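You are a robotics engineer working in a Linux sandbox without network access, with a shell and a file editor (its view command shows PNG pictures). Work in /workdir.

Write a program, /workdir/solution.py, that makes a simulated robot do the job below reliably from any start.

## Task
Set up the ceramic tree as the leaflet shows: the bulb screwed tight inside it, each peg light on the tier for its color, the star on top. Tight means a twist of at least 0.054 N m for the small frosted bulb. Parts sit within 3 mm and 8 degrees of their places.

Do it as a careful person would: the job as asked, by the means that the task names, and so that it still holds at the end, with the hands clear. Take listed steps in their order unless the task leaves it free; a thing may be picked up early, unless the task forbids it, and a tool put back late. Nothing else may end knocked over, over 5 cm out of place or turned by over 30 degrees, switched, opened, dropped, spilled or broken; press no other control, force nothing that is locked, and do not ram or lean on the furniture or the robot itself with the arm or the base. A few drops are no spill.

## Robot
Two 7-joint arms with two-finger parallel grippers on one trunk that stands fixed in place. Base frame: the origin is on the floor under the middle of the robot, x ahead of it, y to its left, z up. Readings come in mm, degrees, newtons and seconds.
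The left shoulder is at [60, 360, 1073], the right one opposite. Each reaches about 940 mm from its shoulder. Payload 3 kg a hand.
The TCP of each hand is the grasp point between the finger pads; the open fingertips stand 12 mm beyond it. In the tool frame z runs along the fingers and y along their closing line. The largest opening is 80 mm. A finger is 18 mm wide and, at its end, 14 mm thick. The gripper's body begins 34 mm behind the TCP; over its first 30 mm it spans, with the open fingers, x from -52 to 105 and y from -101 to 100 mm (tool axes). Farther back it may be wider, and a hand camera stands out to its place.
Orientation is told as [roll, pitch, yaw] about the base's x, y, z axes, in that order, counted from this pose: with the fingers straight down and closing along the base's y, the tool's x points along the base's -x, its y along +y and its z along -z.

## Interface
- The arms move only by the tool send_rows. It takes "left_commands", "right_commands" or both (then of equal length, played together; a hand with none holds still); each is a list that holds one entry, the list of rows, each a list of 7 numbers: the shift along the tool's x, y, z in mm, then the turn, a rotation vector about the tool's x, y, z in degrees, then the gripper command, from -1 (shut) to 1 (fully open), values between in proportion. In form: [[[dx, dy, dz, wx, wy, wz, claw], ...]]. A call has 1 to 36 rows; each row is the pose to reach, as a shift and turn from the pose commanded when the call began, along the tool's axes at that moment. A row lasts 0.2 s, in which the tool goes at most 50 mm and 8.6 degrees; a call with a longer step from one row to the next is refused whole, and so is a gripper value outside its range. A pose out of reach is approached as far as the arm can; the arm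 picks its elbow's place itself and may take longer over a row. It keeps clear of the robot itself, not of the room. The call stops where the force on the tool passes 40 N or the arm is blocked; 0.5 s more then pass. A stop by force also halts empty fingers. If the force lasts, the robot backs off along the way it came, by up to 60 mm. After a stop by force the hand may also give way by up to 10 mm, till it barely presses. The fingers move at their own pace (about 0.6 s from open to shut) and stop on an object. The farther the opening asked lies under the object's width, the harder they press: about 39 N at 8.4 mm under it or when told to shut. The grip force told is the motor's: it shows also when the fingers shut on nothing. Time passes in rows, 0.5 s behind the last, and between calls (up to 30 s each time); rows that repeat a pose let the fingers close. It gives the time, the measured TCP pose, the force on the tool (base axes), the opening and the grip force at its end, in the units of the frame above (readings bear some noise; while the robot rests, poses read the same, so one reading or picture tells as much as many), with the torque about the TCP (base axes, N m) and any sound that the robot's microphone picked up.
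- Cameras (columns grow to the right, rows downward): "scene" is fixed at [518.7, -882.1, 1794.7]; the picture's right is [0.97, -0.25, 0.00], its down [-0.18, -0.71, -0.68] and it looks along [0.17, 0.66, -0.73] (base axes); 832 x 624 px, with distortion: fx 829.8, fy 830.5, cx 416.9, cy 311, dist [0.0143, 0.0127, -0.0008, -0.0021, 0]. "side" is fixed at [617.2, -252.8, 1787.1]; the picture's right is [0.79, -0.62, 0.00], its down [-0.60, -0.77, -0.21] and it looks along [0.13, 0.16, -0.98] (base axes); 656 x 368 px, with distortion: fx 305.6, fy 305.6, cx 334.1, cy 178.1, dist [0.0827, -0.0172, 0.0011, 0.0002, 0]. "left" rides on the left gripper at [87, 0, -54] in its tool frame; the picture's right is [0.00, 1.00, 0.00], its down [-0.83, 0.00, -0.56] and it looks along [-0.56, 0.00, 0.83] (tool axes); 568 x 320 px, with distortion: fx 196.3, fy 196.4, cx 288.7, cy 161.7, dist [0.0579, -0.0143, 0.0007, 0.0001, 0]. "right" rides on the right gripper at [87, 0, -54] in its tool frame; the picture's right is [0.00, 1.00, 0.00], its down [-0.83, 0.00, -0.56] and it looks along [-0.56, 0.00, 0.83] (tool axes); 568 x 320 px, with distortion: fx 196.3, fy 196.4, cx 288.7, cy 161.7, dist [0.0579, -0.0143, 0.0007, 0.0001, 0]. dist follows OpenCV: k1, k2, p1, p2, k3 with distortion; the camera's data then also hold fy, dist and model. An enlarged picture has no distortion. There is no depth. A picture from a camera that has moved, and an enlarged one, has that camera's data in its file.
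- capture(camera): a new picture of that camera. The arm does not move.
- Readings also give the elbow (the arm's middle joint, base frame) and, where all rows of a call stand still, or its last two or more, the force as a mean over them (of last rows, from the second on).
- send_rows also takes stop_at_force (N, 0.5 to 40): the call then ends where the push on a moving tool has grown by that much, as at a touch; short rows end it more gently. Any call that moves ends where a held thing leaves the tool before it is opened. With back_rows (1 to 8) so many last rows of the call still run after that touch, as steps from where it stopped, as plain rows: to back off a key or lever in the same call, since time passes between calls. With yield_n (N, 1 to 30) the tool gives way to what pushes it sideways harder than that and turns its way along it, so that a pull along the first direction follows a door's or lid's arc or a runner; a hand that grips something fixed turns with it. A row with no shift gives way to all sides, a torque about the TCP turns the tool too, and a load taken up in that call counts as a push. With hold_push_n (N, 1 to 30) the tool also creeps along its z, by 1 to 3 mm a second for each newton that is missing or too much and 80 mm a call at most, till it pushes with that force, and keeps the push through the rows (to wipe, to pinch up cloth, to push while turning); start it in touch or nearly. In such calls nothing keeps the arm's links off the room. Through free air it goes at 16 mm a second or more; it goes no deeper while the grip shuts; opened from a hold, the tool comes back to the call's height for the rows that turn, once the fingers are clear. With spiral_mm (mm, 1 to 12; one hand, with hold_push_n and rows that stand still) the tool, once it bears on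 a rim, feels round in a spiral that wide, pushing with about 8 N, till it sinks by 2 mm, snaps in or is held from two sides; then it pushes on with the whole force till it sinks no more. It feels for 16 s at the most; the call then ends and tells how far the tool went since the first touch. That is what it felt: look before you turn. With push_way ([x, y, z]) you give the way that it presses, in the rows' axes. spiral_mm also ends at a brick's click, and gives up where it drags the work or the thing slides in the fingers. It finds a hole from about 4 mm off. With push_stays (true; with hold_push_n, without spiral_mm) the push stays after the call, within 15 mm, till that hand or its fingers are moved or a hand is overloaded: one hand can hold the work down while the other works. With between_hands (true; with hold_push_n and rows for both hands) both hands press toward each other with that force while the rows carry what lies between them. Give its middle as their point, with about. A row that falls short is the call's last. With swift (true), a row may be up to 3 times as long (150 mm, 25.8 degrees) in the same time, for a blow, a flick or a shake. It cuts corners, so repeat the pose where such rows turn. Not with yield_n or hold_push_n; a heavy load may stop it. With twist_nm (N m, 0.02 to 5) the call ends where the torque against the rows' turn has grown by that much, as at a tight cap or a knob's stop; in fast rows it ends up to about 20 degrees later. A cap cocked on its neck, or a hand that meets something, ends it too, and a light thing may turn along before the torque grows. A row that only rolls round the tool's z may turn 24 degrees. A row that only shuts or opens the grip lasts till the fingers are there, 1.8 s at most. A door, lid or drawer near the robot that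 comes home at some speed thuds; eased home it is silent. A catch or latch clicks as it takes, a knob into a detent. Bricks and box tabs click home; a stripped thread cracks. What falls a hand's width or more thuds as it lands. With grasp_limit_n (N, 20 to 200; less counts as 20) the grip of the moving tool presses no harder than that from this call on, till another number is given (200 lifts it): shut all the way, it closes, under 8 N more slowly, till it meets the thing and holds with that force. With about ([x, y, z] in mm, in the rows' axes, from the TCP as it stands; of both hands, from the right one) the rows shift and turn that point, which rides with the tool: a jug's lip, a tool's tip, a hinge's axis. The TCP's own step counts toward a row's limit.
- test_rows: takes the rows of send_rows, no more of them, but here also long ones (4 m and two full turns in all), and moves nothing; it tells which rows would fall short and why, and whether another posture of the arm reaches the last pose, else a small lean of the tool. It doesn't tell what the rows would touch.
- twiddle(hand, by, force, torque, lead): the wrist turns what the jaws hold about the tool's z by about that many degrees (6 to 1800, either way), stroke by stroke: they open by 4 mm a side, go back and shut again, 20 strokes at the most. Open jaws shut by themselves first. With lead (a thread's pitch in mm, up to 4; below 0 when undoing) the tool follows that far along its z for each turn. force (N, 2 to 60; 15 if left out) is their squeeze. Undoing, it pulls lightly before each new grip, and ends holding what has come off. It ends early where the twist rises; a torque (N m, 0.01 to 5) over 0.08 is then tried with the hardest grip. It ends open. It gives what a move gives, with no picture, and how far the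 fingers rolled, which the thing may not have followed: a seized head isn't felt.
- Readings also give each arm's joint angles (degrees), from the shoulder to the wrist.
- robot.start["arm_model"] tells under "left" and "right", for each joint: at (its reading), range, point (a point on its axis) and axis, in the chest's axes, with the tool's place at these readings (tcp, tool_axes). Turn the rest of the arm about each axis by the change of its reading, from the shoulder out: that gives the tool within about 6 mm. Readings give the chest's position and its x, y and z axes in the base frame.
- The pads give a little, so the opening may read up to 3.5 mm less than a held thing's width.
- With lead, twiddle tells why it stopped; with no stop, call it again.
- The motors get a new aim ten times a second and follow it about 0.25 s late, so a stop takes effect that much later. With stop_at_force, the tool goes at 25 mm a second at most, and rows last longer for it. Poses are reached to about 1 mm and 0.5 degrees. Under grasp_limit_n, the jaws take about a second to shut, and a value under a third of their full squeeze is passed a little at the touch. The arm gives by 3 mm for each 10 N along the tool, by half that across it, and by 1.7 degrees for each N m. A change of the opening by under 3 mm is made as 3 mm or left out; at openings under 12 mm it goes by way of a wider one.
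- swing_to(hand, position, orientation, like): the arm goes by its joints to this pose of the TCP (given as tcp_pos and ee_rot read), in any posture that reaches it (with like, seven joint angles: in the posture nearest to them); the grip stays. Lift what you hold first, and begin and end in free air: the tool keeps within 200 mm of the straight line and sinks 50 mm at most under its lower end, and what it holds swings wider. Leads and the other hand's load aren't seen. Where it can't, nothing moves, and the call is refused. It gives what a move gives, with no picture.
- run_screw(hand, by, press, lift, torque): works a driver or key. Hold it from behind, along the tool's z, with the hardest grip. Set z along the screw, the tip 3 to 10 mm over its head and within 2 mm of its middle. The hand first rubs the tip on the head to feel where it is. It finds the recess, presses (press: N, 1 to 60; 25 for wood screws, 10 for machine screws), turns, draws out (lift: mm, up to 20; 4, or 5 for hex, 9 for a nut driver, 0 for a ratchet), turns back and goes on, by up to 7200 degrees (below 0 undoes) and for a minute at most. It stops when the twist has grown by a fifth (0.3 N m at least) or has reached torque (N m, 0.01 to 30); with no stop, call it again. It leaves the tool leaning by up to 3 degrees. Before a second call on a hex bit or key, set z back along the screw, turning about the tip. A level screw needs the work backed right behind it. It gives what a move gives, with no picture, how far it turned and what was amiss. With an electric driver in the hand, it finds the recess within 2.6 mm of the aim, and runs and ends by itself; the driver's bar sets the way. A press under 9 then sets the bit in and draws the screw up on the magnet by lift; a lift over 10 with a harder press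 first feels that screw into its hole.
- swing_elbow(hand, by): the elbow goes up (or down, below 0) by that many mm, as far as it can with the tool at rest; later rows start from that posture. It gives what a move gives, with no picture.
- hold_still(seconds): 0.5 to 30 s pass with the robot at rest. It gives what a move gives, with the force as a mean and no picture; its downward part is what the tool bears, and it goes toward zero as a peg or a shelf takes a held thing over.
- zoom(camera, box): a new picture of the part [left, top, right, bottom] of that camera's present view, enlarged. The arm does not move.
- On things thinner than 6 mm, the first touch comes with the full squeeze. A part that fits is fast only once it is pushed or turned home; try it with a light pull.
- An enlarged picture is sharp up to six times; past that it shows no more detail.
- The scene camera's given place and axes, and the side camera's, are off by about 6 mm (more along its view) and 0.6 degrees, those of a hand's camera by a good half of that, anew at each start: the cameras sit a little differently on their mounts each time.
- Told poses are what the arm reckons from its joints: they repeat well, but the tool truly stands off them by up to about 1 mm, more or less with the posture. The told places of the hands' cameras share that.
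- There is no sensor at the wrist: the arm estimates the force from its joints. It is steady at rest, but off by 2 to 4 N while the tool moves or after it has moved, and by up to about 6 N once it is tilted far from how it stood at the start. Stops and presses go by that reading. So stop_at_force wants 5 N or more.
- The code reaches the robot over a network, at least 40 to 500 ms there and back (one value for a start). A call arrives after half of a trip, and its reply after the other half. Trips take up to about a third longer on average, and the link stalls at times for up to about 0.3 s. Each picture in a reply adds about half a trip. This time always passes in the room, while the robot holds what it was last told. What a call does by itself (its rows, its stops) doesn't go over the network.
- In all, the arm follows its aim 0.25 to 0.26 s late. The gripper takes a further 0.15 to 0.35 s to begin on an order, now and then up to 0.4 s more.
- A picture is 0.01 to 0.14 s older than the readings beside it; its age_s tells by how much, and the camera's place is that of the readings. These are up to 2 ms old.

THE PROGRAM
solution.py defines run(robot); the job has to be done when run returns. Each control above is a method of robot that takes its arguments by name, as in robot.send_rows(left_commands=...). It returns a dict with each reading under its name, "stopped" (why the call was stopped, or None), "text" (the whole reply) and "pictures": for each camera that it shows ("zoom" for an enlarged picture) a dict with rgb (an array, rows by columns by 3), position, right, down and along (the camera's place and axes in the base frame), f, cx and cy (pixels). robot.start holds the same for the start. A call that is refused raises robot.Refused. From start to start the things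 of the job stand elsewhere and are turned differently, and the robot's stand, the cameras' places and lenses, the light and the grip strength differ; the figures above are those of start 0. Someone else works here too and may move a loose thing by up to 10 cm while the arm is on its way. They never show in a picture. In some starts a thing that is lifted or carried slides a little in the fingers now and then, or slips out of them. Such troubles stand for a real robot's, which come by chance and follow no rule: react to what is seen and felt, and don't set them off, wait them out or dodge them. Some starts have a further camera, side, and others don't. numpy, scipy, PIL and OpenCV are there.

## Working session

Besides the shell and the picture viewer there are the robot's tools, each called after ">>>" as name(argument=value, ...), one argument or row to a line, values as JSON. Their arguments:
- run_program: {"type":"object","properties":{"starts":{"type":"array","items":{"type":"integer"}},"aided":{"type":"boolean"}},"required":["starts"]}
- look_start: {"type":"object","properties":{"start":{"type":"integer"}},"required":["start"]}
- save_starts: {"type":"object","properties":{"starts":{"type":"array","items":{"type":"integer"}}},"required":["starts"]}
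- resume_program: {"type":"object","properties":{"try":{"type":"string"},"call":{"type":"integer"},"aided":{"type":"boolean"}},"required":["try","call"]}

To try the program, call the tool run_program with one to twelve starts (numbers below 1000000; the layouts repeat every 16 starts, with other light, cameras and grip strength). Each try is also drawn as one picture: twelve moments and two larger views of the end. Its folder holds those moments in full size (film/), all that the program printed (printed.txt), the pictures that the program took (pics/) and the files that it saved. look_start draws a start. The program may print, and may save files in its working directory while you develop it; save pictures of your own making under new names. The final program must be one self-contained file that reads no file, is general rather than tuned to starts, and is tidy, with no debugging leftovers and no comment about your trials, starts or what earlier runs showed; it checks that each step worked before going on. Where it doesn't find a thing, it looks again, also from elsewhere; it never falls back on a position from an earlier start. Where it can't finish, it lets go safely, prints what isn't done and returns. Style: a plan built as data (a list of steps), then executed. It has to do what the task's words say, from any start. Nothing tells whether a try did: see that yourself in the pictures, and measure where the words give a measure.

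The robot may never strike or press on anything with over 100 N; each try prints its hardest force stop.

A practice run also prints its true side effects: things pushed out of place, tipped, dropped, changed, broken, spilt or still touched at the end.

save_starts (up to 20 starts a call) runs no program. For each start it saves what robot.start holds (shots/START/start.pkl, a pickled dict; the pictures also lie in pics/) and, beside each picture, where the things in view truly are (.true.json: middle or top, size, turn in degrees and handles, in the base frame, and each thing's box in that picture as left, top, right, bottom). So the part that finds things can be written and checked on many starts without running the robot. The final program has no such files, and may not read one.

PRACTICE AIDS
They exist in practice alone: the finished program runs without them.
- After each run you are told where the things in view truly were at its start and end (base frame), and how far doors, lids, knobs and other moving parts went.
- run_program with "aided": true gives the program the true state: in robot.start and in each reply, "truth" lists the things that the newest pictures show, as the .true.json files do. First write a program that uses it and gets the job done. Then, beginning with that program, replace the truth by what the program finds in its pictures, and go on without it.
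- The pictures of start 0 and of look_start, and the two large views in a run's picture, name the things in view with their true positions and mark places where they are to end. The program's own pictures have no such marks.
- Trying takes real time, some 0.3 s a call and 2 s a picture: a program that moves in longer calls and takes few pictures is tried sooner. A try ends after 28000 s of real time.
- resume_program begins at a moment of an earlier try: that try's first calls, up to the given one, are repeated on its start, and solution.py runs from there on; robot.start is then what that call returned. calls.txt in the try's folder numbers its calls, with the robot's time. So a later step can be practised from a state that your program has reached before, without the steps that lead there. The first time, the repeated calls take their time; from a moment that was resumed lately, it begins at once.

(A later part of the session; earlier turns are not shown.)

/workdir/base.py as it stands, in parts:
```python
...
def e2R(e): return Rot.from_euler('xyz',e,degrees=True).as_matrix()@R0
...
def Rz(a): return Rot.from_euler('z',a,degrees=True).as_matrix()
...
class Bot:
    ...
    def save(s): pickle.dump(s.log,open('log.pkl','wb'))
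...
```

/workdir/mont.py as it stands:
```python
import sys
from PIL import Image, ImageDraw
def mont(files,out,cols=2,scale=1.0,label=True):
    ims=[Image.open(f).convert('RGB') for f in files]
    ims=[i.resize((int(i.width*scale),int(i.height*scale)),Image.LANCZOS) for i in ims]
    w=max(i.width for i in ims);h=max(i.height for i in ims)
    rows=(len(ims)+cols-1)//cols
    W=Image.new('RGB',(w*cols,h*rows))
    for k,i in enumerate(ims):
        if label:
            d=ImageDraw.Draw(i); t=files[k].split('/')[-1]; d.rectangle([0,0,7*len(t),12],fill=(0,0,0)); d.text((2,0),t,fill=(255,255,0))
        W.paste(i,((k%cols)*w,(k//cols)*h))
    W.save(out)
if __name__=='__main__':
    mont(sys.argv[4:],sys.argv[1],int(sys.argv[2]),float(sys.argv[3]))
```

View /workdir/tmp/m.png

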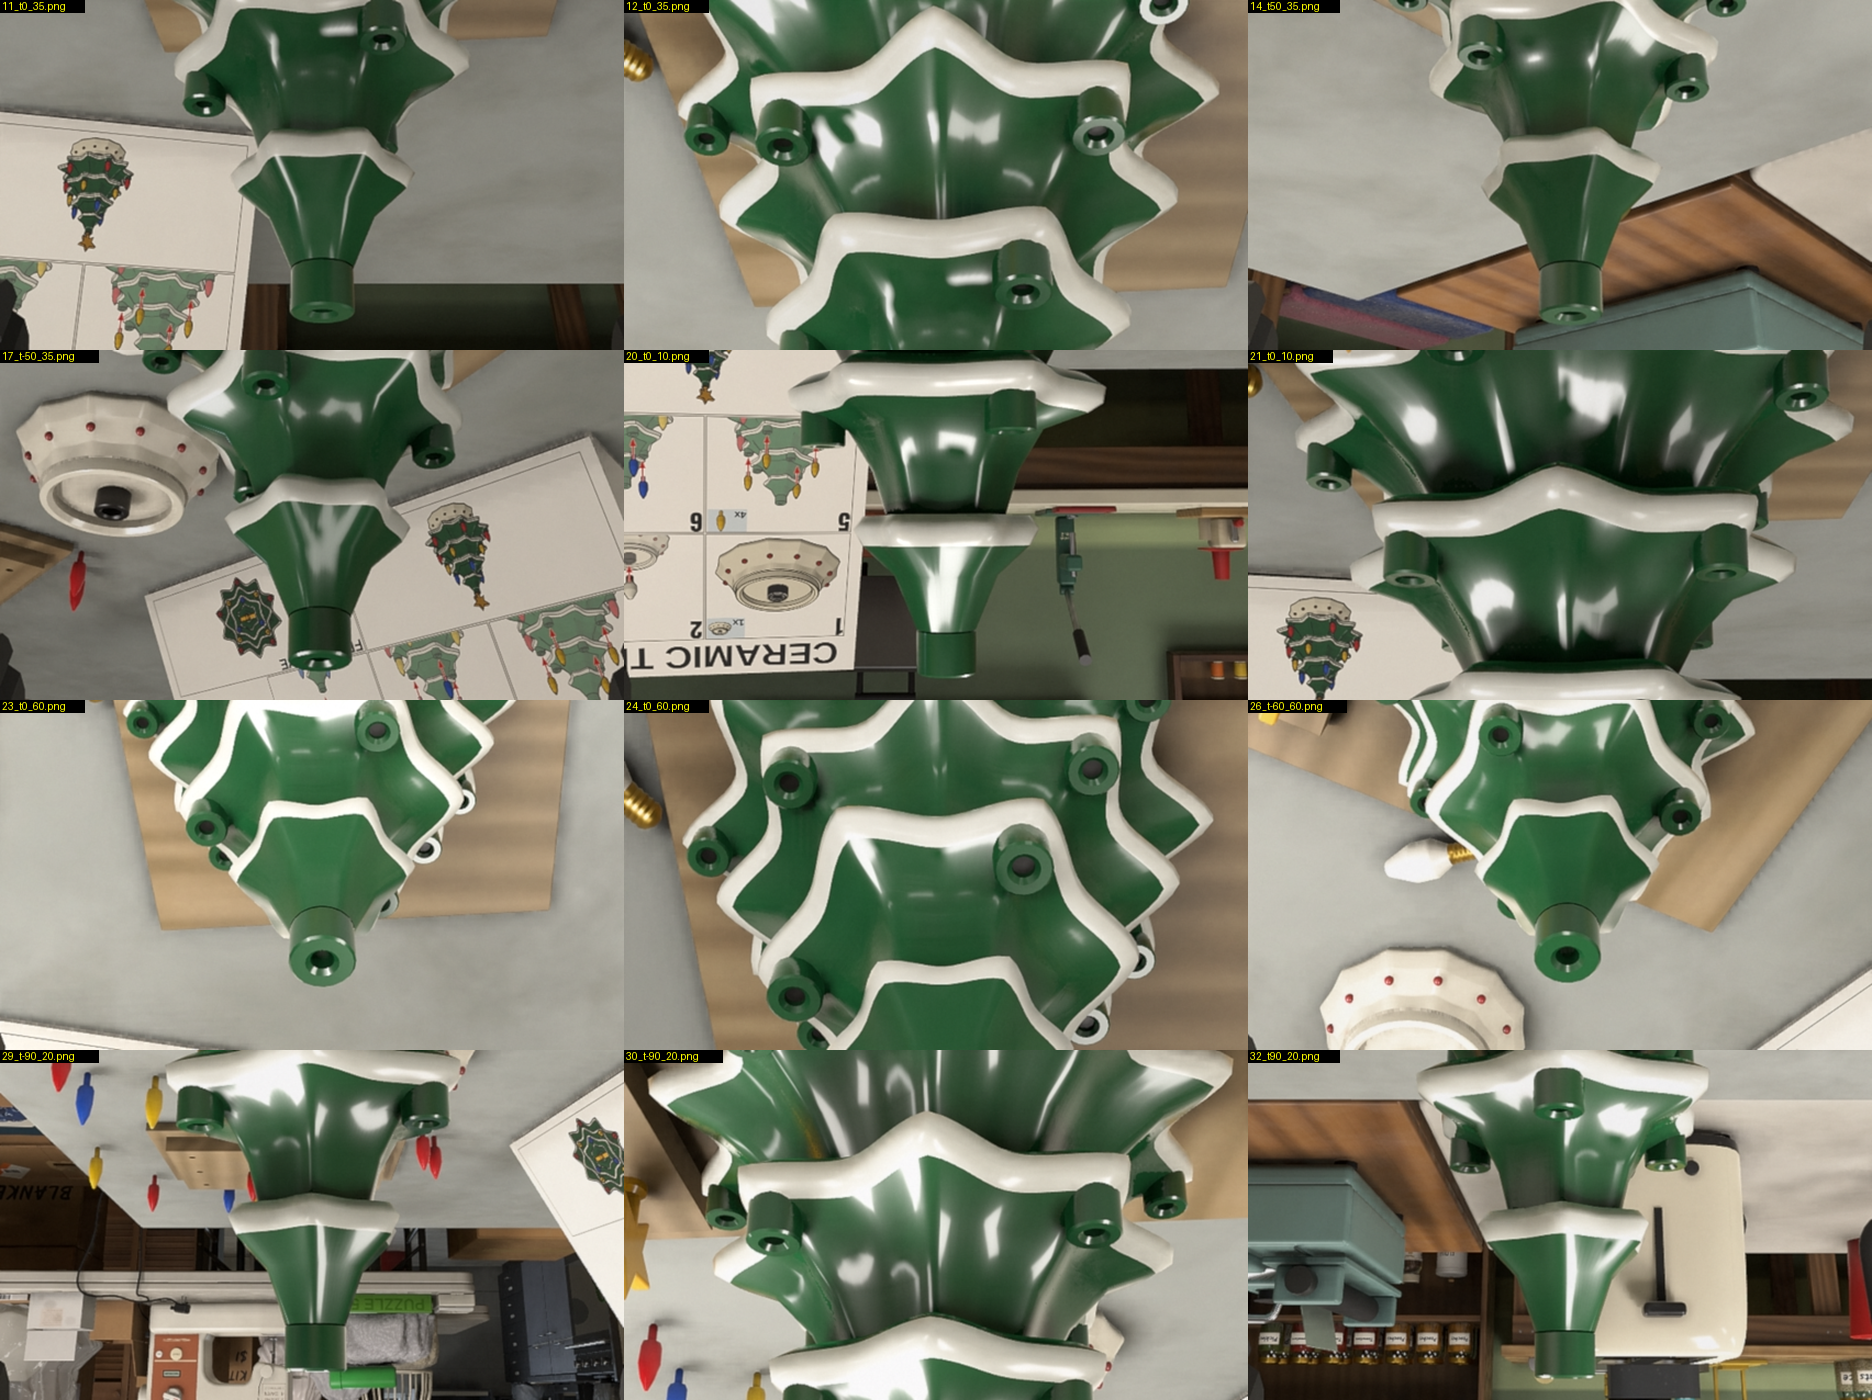

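```bash
mkdir -p /workdir/src && cd /workdir && cat > v0.py <<'E'
import numpy as np, cv2, pickle
from scipy.spatial.transform import Rotation as Rot
from scipy import ndimage
from base import e2R,Rz
np.set_printoptions(precision=2,suppress=True,linewidth=170)
class View:
    def __init__(s,pic,c=np.zeros(6),gain=1):
        s.rgb=pic['rgb'].astype(np.float32)*gain; s.f=pic['f']; s.c=np.array([pic['cx'],pic['cy']])
        s.A0=np.array([pic['right'],pic['down'],pic['along']],float).T; s.e0=np.array(pic['position'],float); s.set(c); s.L={}
    def set(s,c):
        s.eye=s.e0+s.A0@c[:3]; s.A=s.A0@Rot.from_rotvec(c[3:],degrees=True).as_matrix()
    def project(s,X):
        c=(X-s.eye)@s.A; return c[...,:2]/c[...,2:]*s.f+s.c
    def depth(s,X): return (X-s.eye)@s.A[:,2]
    def sample(s,img,uv): return ndimage.map_coordinates(img,[uv[...,1],uv[...,0]],order=1,cval=np.nan)
def search(v,img,uv,n,reach):
    t=np.arange(-reach-1.5,reach+1.6,.5)
    p=v.sample(img,uv[:,None]+n[:,None]*t[:,None])
    g=p[:,:-4]-p[:,4:]; t=t[2:-2]; ok=np.isfinite(g).all(1); g=np.nan_to_num(g)
    k=np.clip(np.argmax(g,1),1,len(t)-2); i=np.arange(len(k))
    a,b,c=g[i,k-1],g[i,k],g[i,k+1]
    d=np.clip((a-c)/(2*np.minimum(a-2*b+c,-1e-6)),-1,1)
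    return t[k]+.5*d, np.where(ok&(b>=a)&(b>=c),b,0)
E
cat > t1.py <<'E'
from v0 import *
from scipy.optimize import least_squares
from PIL import Image,ImageDraw
from mont import mont
L=pickle.load(open('runs/004_start5/log.pkl','rb'))
f=np.load('tmp/fit.npy')
V=[View(L[i]['pic'],f[12:]) for i in range(10,34)]
N=[10,8,6,6];K=6
# params: x,y,yaw | phases(4) | per tier r knots, z knots | cam 6 | bias
u0=np.linspace(0,1,K)
def init():
    x=[780.7,361.9,3, 54,45,30,0]
    for r,z in((85,26),(66,72),(47,115),(28,159)):
        x+=list(r*(1-.17*np.sin(u0*np.pi/2)))+list(z+3*np.sin(u0*np.pi/2))
    return np.r_[x,f[12:],0]
def curve(x,t,a):
    o=7+t*2*K; u=np.abs((a*N[t]/360+.5)%1-.5)*2
    r=np.interp(u,u0,x[o:o+K]);z=np.interp(u,u0,x[o+K:o+2*K]);A=np.radians(a+x[2]+x[3+t])
    return np.c_[x[0]+r*np.cos(A),x[1]+r*np.sin(A),759+z]
x=init()
def draw(x,ids,obs=None):
    outs=[]
    for i in ids:
        v=V[i];v.set(x[-7:-1]);im=Image.fromarray(v.rgb.astype(np.uint8));d=ImageDraw.Draw(im)
        for t in range(4):
            for p in v.project(curve(x,t,np.arange(0,360,1.5))): d.point(tuple(p+.5),fill=(255,0,0))
        im.save(f'tmp/t{i}.png');outs.append(f'tmp/t{i}.png')
    mont(outs,'tmp/m.png',3,1.1)
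if __name__=='__main__': draw(x,[1,2,13,14,19,20])
E
python3 t1.py
```

```text
(no output)
```

View /workdir/tmp/m.png

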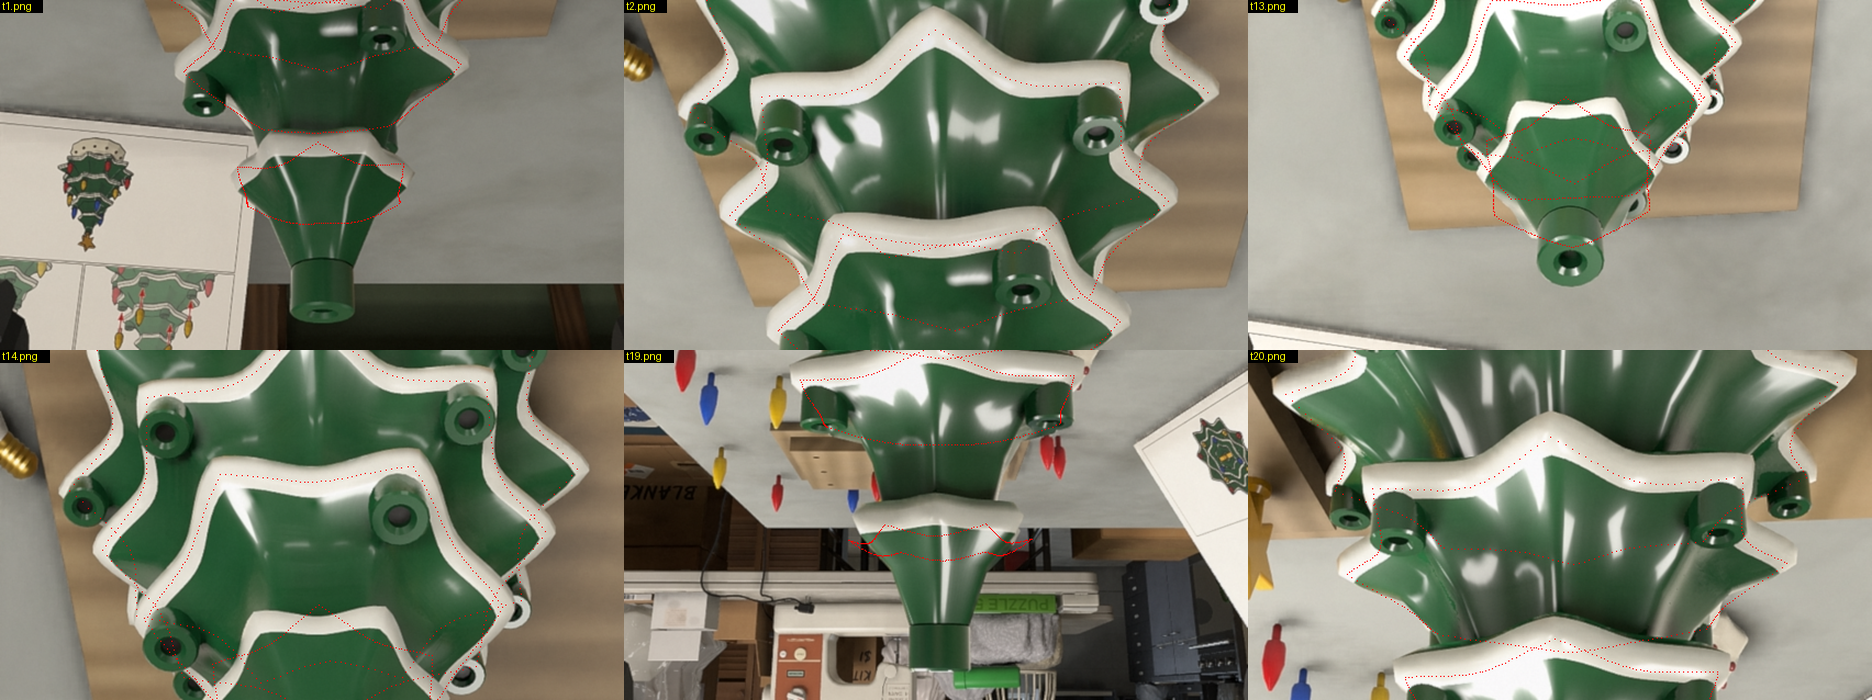

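```bash
cd /workdir && cat > t2.py <<'E'
from t1 import *
import t1
x=init();x[6]=30
HO=[(77.9,38.3,54,5),(57.8,84.1,45,4),(39,128.2,30,3)]
circ=np.c_[np.cos(np.arange(12)*np.pi/6),np.sin(np.arange(12)*np.pi/6),np.zeros(12)]
def observe(x,reach):
    obs=[]
    for vi,v in enumerate(V):
        v.set(x[-7:-1]);img=v.rgb[...,0]+v.rgb[...,2]-v.rgb[...,1]
        mask=np.zeros(img.shape,np.uint8)
        def fill(P): cv2.fillConvexPoly(mask,cv2.convexHull(v.project(P).astype(np.int32)),1)
        for r,z,ph,n in HO:
            for k in range(n):
                a=np.radians(ph+x[2]+k*360/n);c=np.array([x[0]+r*np.cos(a),x[1]+r*np.sin(a),759+z]);fill(np.r_[c+circ*7.5+[0,0,1],c+circ*7.5-[0,0,11]])
        for t in (3,2,1,0):
            a=np.arange(0.3,360,360/N[t]/22);P=curve(x,t,a);T=curve(x,t,a+.2)-curve(x,t,a-.2);T/=np.linalg.norm(T,axis=1)[:,None]
            out=np.cross(T,[0,0,1]);nrm=out*.7+[0,0,.7];e=v.eye-P;e/=np.linalg.norm(e,axis=1)[:,None]
            uv=v.project(P);tt=v.project(P+T)-uv;ln=np.linalg.norm(tt,axis=1);n=np.c_[tt[:,1],-tt[:,0]]/ln[:,None]
            n*=np.sign(((v.project(P-out*.7+[0,0,.7])-uv)*n).sum(1))[:,None]
            ok=((nrm*e).sum(1)>.3)&(v.sample(mask.astype(float),uv)==0)
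            sc=v.f/np.median(v.depth(P));d,g=search(v,img,uv[ok],n[ok],max(1.5,reach*sc))
            good=g>25
            obs.append((vi,t,a[ok][good],(uv[ok]+n[ok]*d[:,None])[good],n[ok][good],sc))
            c=np.array([x[0],x[1],0]);Q=c+(P-c)*[1.1,1.1,1]
            fill(np.r_[Q,Q-[0,0,8],[[x[0],x[1],956]]])
    return obs
def res(x,obs):
    o=[]
    for v in V: v.set(x[-7:-1])
    for vi,t,a,q,n,sc in obs: o.append((((V[vi].project(curve(x,t,a))-q)*n).sum(1)+x[-1])/sc)
    return np.concatenate(o)
if __name__=='__main__':
    for reach in (4,3,2,1.2,1):
        obs=observe(x,reach)
        s=least_squares(lambda y:np.r_[res(y,obs),(y[2]-3)*100],x,loss='cauchy',f_scale=reach*.25,max_nfev=8);x=s.x
        print(reach,len(s.fun),np.median(np.abs(s.fun)),x[:7],x[-7:])
    print(x[7:-7].reshape(4,2,K));np.save('tmp/rim.npy',x)
    draw(x,[1,2,13,14,19,20])
E
time python3 t2.py
```

```text
4 3026 1.5996142006111076 [781.12 361.7    3.    53.92  44.9   30.    29.98] [-0.8   1.74 -1.65 -0.17 -0.14 -0.21  1.46]
3 2339 0.6318059160302731 [781.14 361.7    3.    53.92  44.9   30.    29.98] [-0.8   1.69 -1.66  0.08 -0.13 -0.21  1.5 ]
2 2375 0.20435607072091685 [780.78 361.71   3.    54.11  45.05  29.85  29.82] [-0.84  0.38 -3.88 -0.12 -0.07 -0.21  0.06]
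1.2 3040 0.13659499967143257 [780.79 361.72   3.    53.97  44.93  29.94  29.92] [-0.75  1.75 -4.93  0.06 -0.1  -0.09  0.06]
1 3260 0.11683157017434574 [780.81 361.74   3.    53.94  44.9   29.92  29.89] [-0.67  2.22 -9.02  0.12 -0.12 -0.06  0.03]
[[[ 86.5   82.67  77.55  73.18  70.21  69.21]
  [ 26.04  26.23  26.    26.12  26.15  26.4 ]]

 [[ 65.87  62.94  59.14  55.68  53.35  52.57]
  [ 73.79  73.8   73.84  73.79  73.73  73.85]]

 [[ 46.17  44.25  41.65  39.12  37.47  36.89]
  [118.99 119.33 119.44 119.38 119.36 119.34]]

 [[ 26.53  25.6   24.4   23.22  22.48  22.2 ]
  [161.53 161.58 161.68 161.68 161.71 161.65]]]
real	0m7.335s
user	0m8.921s
sys	0m0.170s
```

View /workdir/tmp/m.png

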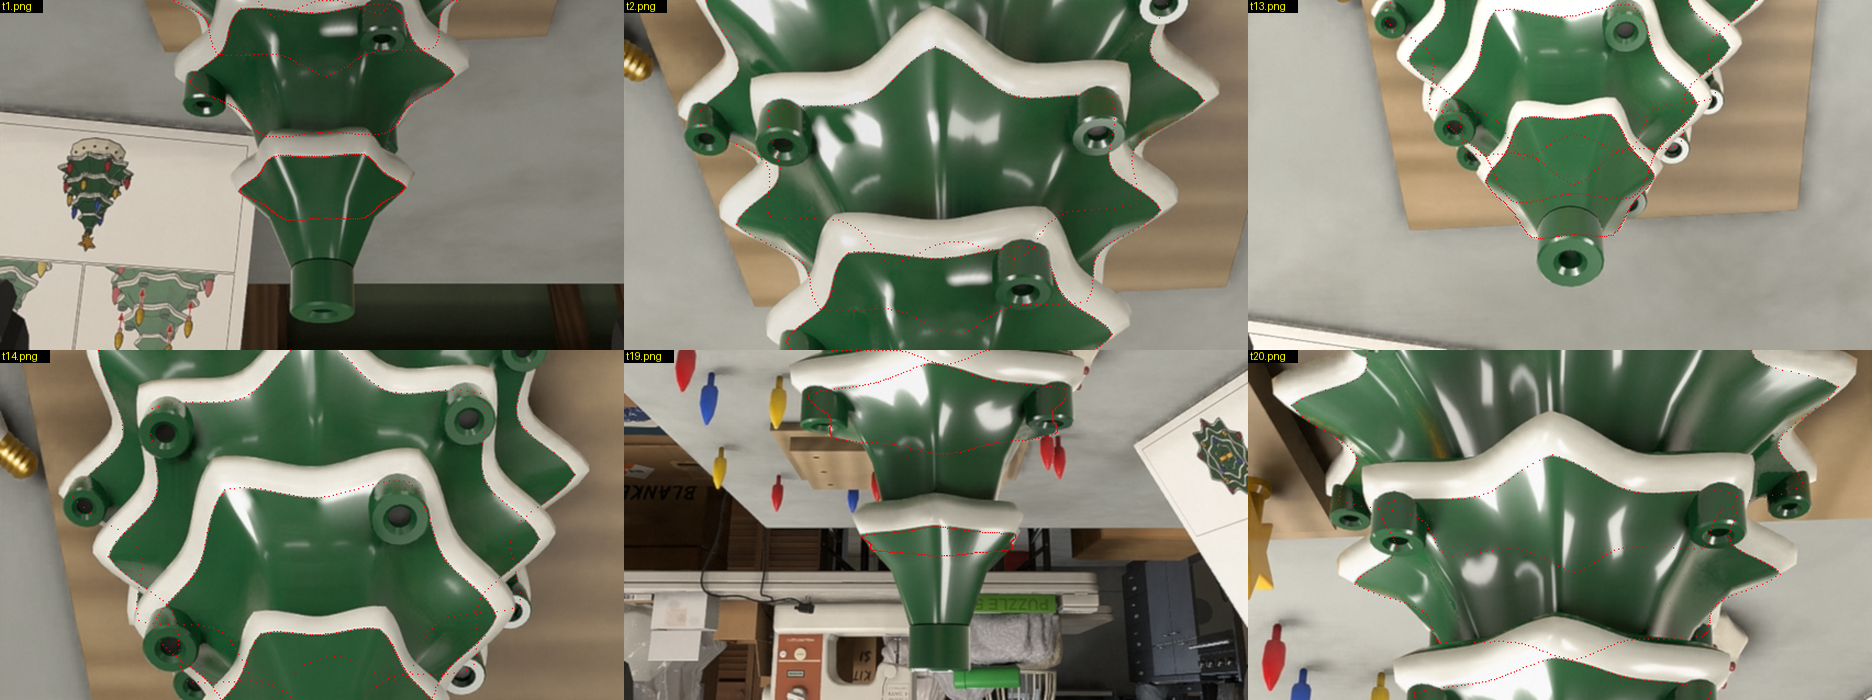

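```bash
cd /workdir && cat > t3.py <<'E'
from v0 import *
from PIL import Image,ImageDraw
from mont import mont
import glob
outs=[]
for s,i in((0,0),(15,0),(2,0),(9,4)):
    e=pickle.load(open(f'runs/013_start{s}/log.pkl','rb'))[i];h=e['cam'];st=e['state'];v=View(e['pic']);t=np.array(st[h+'_tcp_pos']);R=e2R(st[h+'_ee_rot']);w=st[h+'_width']
    print(w,v.f,v.c,e['box'],(v.eye-t)@R,R.T@v.A[:,2])
    S=1.7;im=Image.fromarray(np.clip((v.rgb/255)**.6*255,0,255).astype(np.uint8)).resize((int(568*S),int(319*S)),Image.LANCZOS);d=ImageDraw.Draw(im)
    for sg in(-1,1):
        for x in(9,-9):
            for y in(0,7,14):
                for z in(-6,12):
                    p=(v.project(t+R@[x,sg*(w/2+y),z])+.5)*S;d.ellipse([*(p-2),*(p+2)],fill=(255,0,0) if x>0 else (0,255,255))
    im.save(f'tmp/f{s}.png');outs.append(f'tmp/f{s}.png')
mont(outs,'tmp/m.png',2)
E
python3 t3.py
```

```text
49.9 595.4 [ 283.1 -100.3] [194, 196, 384, 303] [ 86.8   -0.2  -54.65] [-0.56  0.    0.83]
50.0 595.4 [ 283.1 -100.3] [194, 196, 384, 303] [ 86.2   0.2 -55.2] [-0.56  0.    0.83]
50.0 595.4 [ 283.1 -100.3] [194, 196, 384, 303] [ 86.3  -0.2 -54.9] [-0.56 -0.    0.83]
50.0 595.4 [ 283.1 -100.3] [194, 196, 384, 303] [ 87.29  -0.8  -54.  ] [-0.56  0.    0.83]
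```

View /workdir/tmp/m.png

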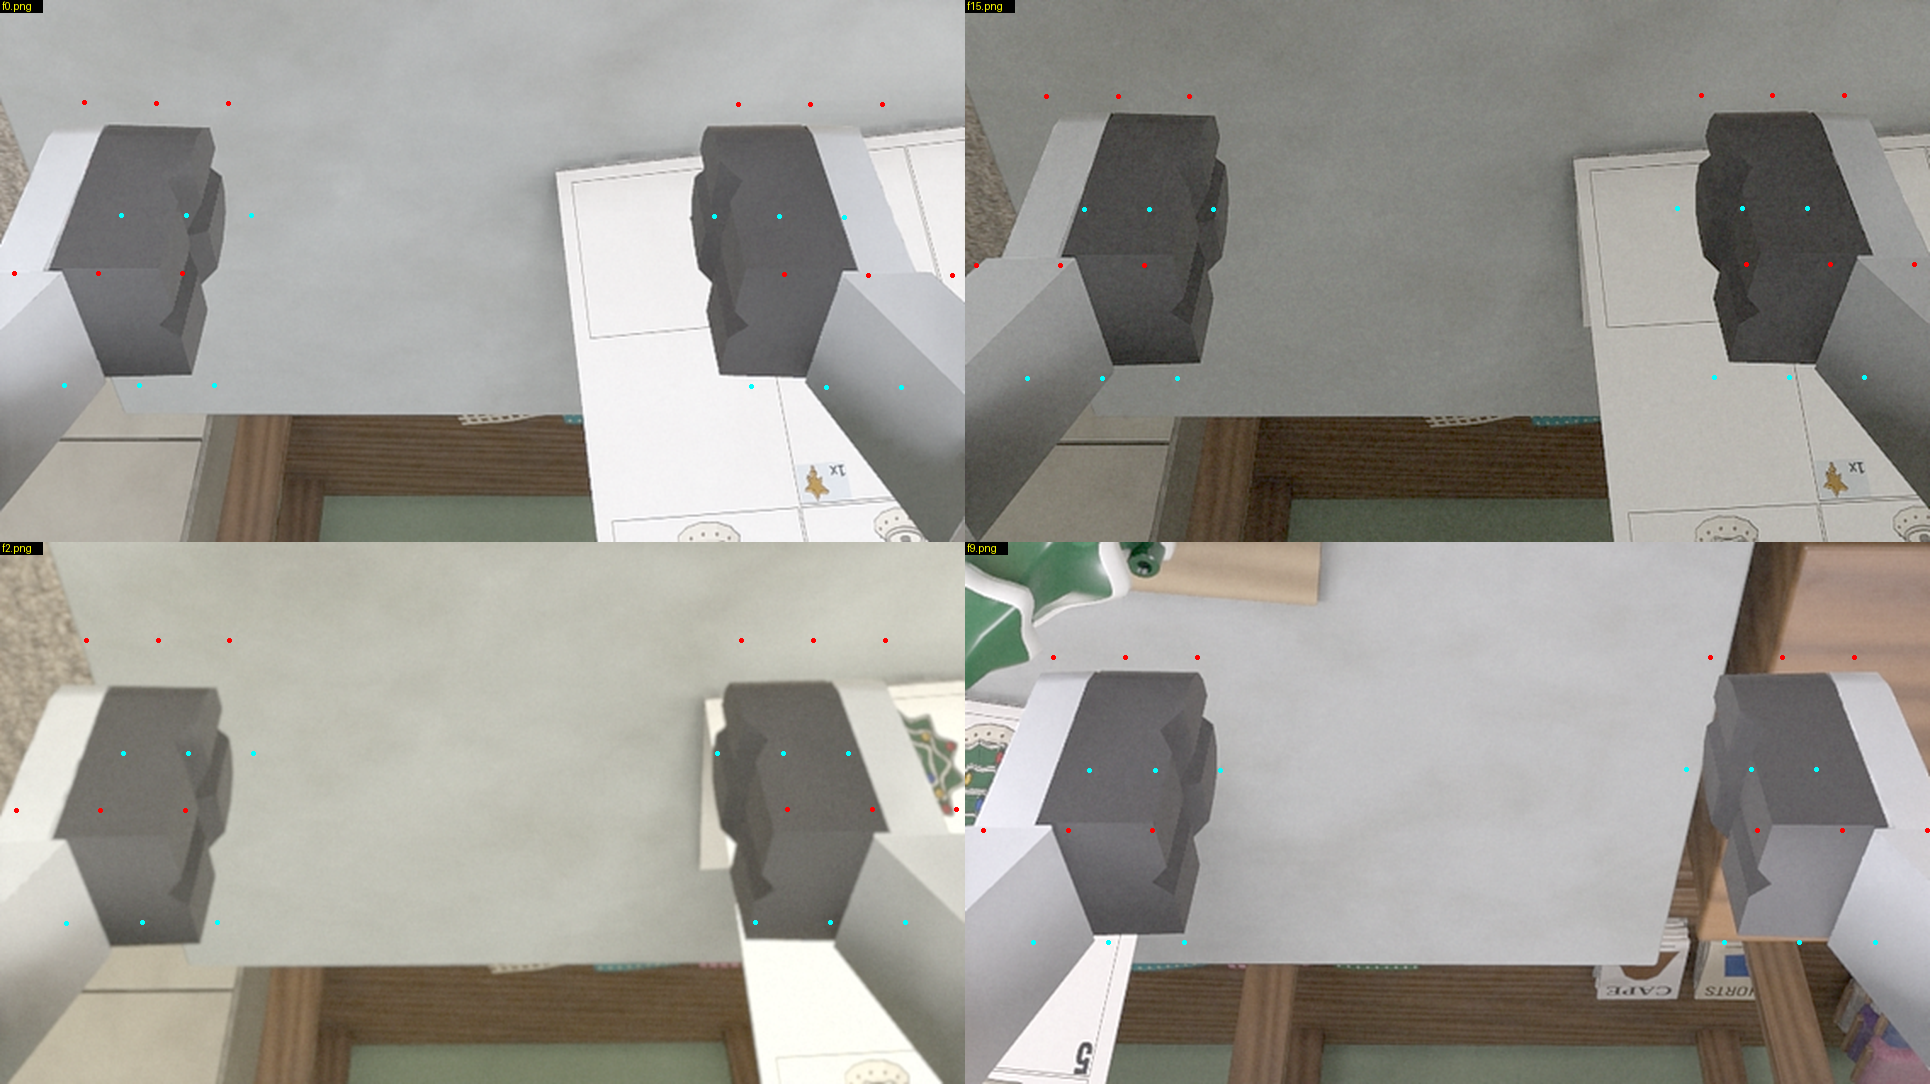

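```bash
cd /workdir && cat > t4.py <<'E'
from v0 import *
np.set_printoptions(precision=4)
for s in (0,1,2,15):
    S=pickle.load(open(f'shots/{s}/start.pkl','rb'))
    for h in('left','right'):
        p=S['pictures'][h];t=np.array(S[h+'_tcp_pos']);R=e2R(S[h+'_ee_rot'])
        print(s,h,(p['position']-t)@R,R.T@p['along'],R.T@p['right'],p['f'],p.get('fy'),p['cx'],p['cy'],p['rgb'].shape)
print({k:v for k,v in p.items() if k!='rgb'})
np.set_printoptions(precision=2)
for s in (0,15,2):
  for e in pickle.load(open(f'runs/013_start{s}/log.pkl','rb')):
    h=e['cam'];st=e['state'];v=View(e['pic']);t=np.array(st[h+'_tcp_pos']);R=e2R(st[h+'_ee_rot'])
    print(s,e['tag'],t,st[h+'_ee_rot'],v.eye,(v.eye-t)@R,v.f,v.c)
print({k:v for k,v in e['pic'].items() if k!='rgb'})
E
python3 t4.py
```

```text
0 left [ 87.    1.5 -53.9] [-0.5629  0.0003  0.8266] [0.0012 1.     0.0004] 196.3 196.4 288.7 161.7 (320, 568, 3)
0 right [ 86.5   0.  -54.7] [-0.5623  0.      0.827 ] [0.0012 1.     0.0009] 196.3 196.4 288.7 161.7 (320, 568, 3)
1 left [ 85.2999  -0.1489 -54.1   ] [-0.5637 -0.001   0.826 ] [-0.0003  1.      0.0011] 196.3 196.4 288.7 161.7 (320, 568, 3)
1 right [ 86.6997  -0.1562 -54.5004] [-0.563  -0.0009  0.8265] [0.0005 1.     0.0013] 196.3 196.4 288.7 161.7 (320, 568, 3)
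2 left [ 88.2  -0.2 -54. ] [-0.5635 -0.0007  0.8262] [-0.001   1.      0.0002] 196.3 196.4 288.7 161.7 (320, 568, 3)
2 right [ 86.4   0.  -54.9] [-0.5633 -0.0013  0.8262] [-0.0017  1.      0.0004] 196.3 196.4 288.7 161.7 (320, 568, 3)
15 left [ 85.8032   1.7502 -54.5   ] [-0.5618  0.0002  0.8273] [0.0003 1.     0.0001] 196.3 196.4 288.7 161.7 (320, 568, 3)
15 right [ 86.8   0.  -54.7] [-0.5626  0.0002  0.8268] [-0.0011  1.     -0.001 ] 196.3 196.4 288.7 161.7 (320, 568, 3)
{'position': array([ 467.3, -267.4, 1128. ]), 'right': array([0.0011, 1.    , 0.001 ]), 'down': array([ 0.8268, -0.0015,  0.5626]), 'along': array([ 0.5626,  0.0002, -0.8268]), 'f': 196.3, 'cx': 288.7, 'cy': 161.7, 'fy': 196.4, 'dist': array([ 0.0579, -0.0143,  0.0007,  0.0001,  0.    ]), 'model': 'radial', 'age_s': 0.107}
0 fing [ 600.  -329.4 1100.1] [0.0, 0.1, 0.0] [ 513.3 -329.6 1154.9] [ 86.8   -0.2  -54.65] 595.4 [ 283.1 -100.3]
0 wide [ 600.  -329.4 1100.1] [0.0, 0.1, 0.0] [ 513.4 -329.4 1154.9] [ 86.7    0.   -54.65] 361.5 [283.5 230.4]
0 wide [ 599.6 -110.3 1099.7] [-0.1, 0.0, 0.0] [ 513.5 -110.4 1154.4] [ 86.1  -0.2 -54.7] 361.5 [283.5 230.4]
0 wide [ 730.5 -200.  1080. ] [0.0, 11.9, 0.0] [ 656.9 -200.  1152. ] [ 86.86   0.   -55.28] 361.5 [283.5 230.4]
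0 fing [ 599.7  330.3 1100.1] [0.0, 0.1, 0.1] [ 513.   331.4 1154.7] [ 86.79   1.25 -54.45] 595.4 [ 283.1 -100.3]
0 wide [ 599.7  330.3 1100.1] [0.0, 0.1, 0.1] [ 513.2  331.2 1154.6] [ 86.59   1.05 -54.35] 361.5 [283.5 230.4]
0 wide [ 599.4  110.  1099.1] [0.1, 0.1, 0.1] [ 512.5  111.1 1153.7] [ 86.99   1.35 -54.45] 361.5 [283.5 230.4]
0 wide [ 731.1  199.6 1080.4] [0.0, 12.0, -0.2] [ 657.3  201.5 1151.4] [ 86.96   1.64 -54.1 ] 361.5 [283.5 230.4]
15 fing [ 599.7 -330.  1100.1] [0.0, 0.0, 0.0] [ 513.5 -329.8 1155.3] [ 86.2   0.2 -55.2] 595.4 [ 283.1 -100.3]
15 wide [ 599.7 -330.  1100.1] [0.0, 0.0, 0.0] [ 513.5 -329.7 1155. ] [ 86.2   0.3 -54.9] 361.5 [283.5 230.4]
15 wide [ 600.  -110.  1100.4] [0.0, 0.0, 0.0] [ 513.4 -109.6 1154.9] [ 86.6   0.4 -54.5] 361.5 [283.5 230.4]
15 wide [ 730.6 -200.4 1079.7] [0.1, 12.0, -0.1] [ 656.6 -200.3 1151. ] [ 87.21   0.07 -54.36] 361.5 [283.5 230.4]
15 fing [ 599.9  330.3 1100.1] [0.0, 0.0, -0.1] [ 514.2  332.1 1154.2] [ 85.7    1.65 -54.1 ] 595.4 [ 283.1 -100.3]
15 wide [ 599.9  330.3 1100.1] [0.0, 0.0, -0.1] [ 514.1  332.1 1154.3] [ 85.8    1.65 -54.2 ] 361.5 [283.5 230.4]
15 wide [ 600.   109.8 1099.9] [0.0, 0.0, 0.0] [ 514.2  111.6 1154.3] [ 85.8   1.8 -54.4] 361.5 [283.5 230.4]
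15 wide [ 730.   200.4 1079.9] [-0.1, 11.8, 0.1] [ 656.9  201.9 1150.9] [ 86.07   1.53 -54.55] 361.5 [283.5 230.4]
2 fing [ 599.8 -330.  1099.7] [0.0, 0.0, 0.0] [ 513.5 -330.2 1154.6] [ 86.3  -0.2 -54.9] 595.4 [ 283.1 -100.3]
2 wide [ 599.8 -330.  1099.7] [0.0, 0.0, 0.0] [ 513.5 -330.1 1154.6] [ 86.3  -0.1 -54.9] 361.5 [283.5 230.4]
2 wide [ 600.1 -110.2 1100.2] [0.0, 0.0, 0.0] [ 513.6 -110.2 1155.1] [ 86.5   0.  -54.9] 361.5 [283.5 230.4]
2 wide [ 730.9 -200.4 1079.8] [-0.2, 12.1, 0.0] [ 657.5 -200.3 1151.3] [ 86.76  -0.09 -54.53] 361.5 [283.5 230.4]
2 fing [ 600.3  330.3 1099.9] [0.0, 0.0, 0.0] [ 511.8  330.2 1154. ] [ 88.5  -0.1 -54.1] 595.4 [ 283.1 -100.3]
2 wide [ 600.3  330.3 1099.9] [0.0, 0.0, 0.0] [ 511.7  330.2 1154.1] [ 88.6  -0.1 -54.2] 361.5 [283.5 230.4]
2 wide [ 598.8  110.1 1100.1] [0.0, 0.0, 0.0] [ 510.6  109.9 1154.3] [ 88.2  -0.2 -54.2] 361.5 [283.5 230.4]
2 wide [ 730.6  199.6 1079.7] [0.0, 12.2, -0.1] [ 655.5  199.8 1150.9] [ 88.45   0.07 -53.72] 361.5 [283.5 230.4]
{'position': array([ 655.5,  199.8, 1150.9]), 'right': array([ 0.,  1., -0.]), 'down': array([ 0.93, -0.  ,  0.38]), 'along': array([ 0.38, -0.  , -0.93]), 'f': 361.5, 'cx': 283.5, 'cy': 230.4, 'age_s': 0.029}
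```

```bash
cd /workdir && cat > t5.py <<'E'
from v0 import *
from PIL import Image,ImageDraw
from mont import mont
outs=[]
def ortho(v,c,yaw,z,W=260,H=340,S=2):
    a,b=np.meshgrid((np.arange(W*S)+.5)/S-W/2,(np.arange(H*S)+.5)/S-H/2)
    P=np.stack([a,b,0*a],-1)@Rz(yaw).T+[*c,z];uv=v.project(P).astype(np.float32)
    im=Image.fromarray(np.clip(cv2.remap(v.rgb,uv[...,0],uv[...,1],cv2.INTER_CUBIC),0,255).astype(np.uint8));d=ImageDraw.Draw(im)
    for x in range(-120,121,20):
        for y in range(-160,161,20):
            u,w=(x+W/2)*S,(y+H/2)*S;d.ellipse([u-1,w-1,u+1,w+1],fill=(255,0,0))
            if x==-120:d.text((0,w-5),str(y),fill=(255,255,0))
            if y==160:d.text((u-8,w+5),str(x),fill=(255,255,0))
    return im
L=pickle.load(open('runs/013_start0/log.pkl','rb'))
for k,(i,z) in enumerate(((6,759),(7,759),(6,773),(7,773))):
    ortho(View(L[i]['pic']),(734,258),-95,z).save(f'tmp/o{k}.png');outs.append(f'tmp/o{k}.png')
for k,(i,z) in enumerate(((1,759),(2,759),(1,772),(3,772))):
    ortho(View(L[i]['pic']),(750,-190),-90,z).save(f'tmp/p{k}.png');outs.append(f'tmp/p{k}.png')
mont(outs,'tmp/m.png',4,.93)
E
python3 t5.py
```

```text
(no output)
```

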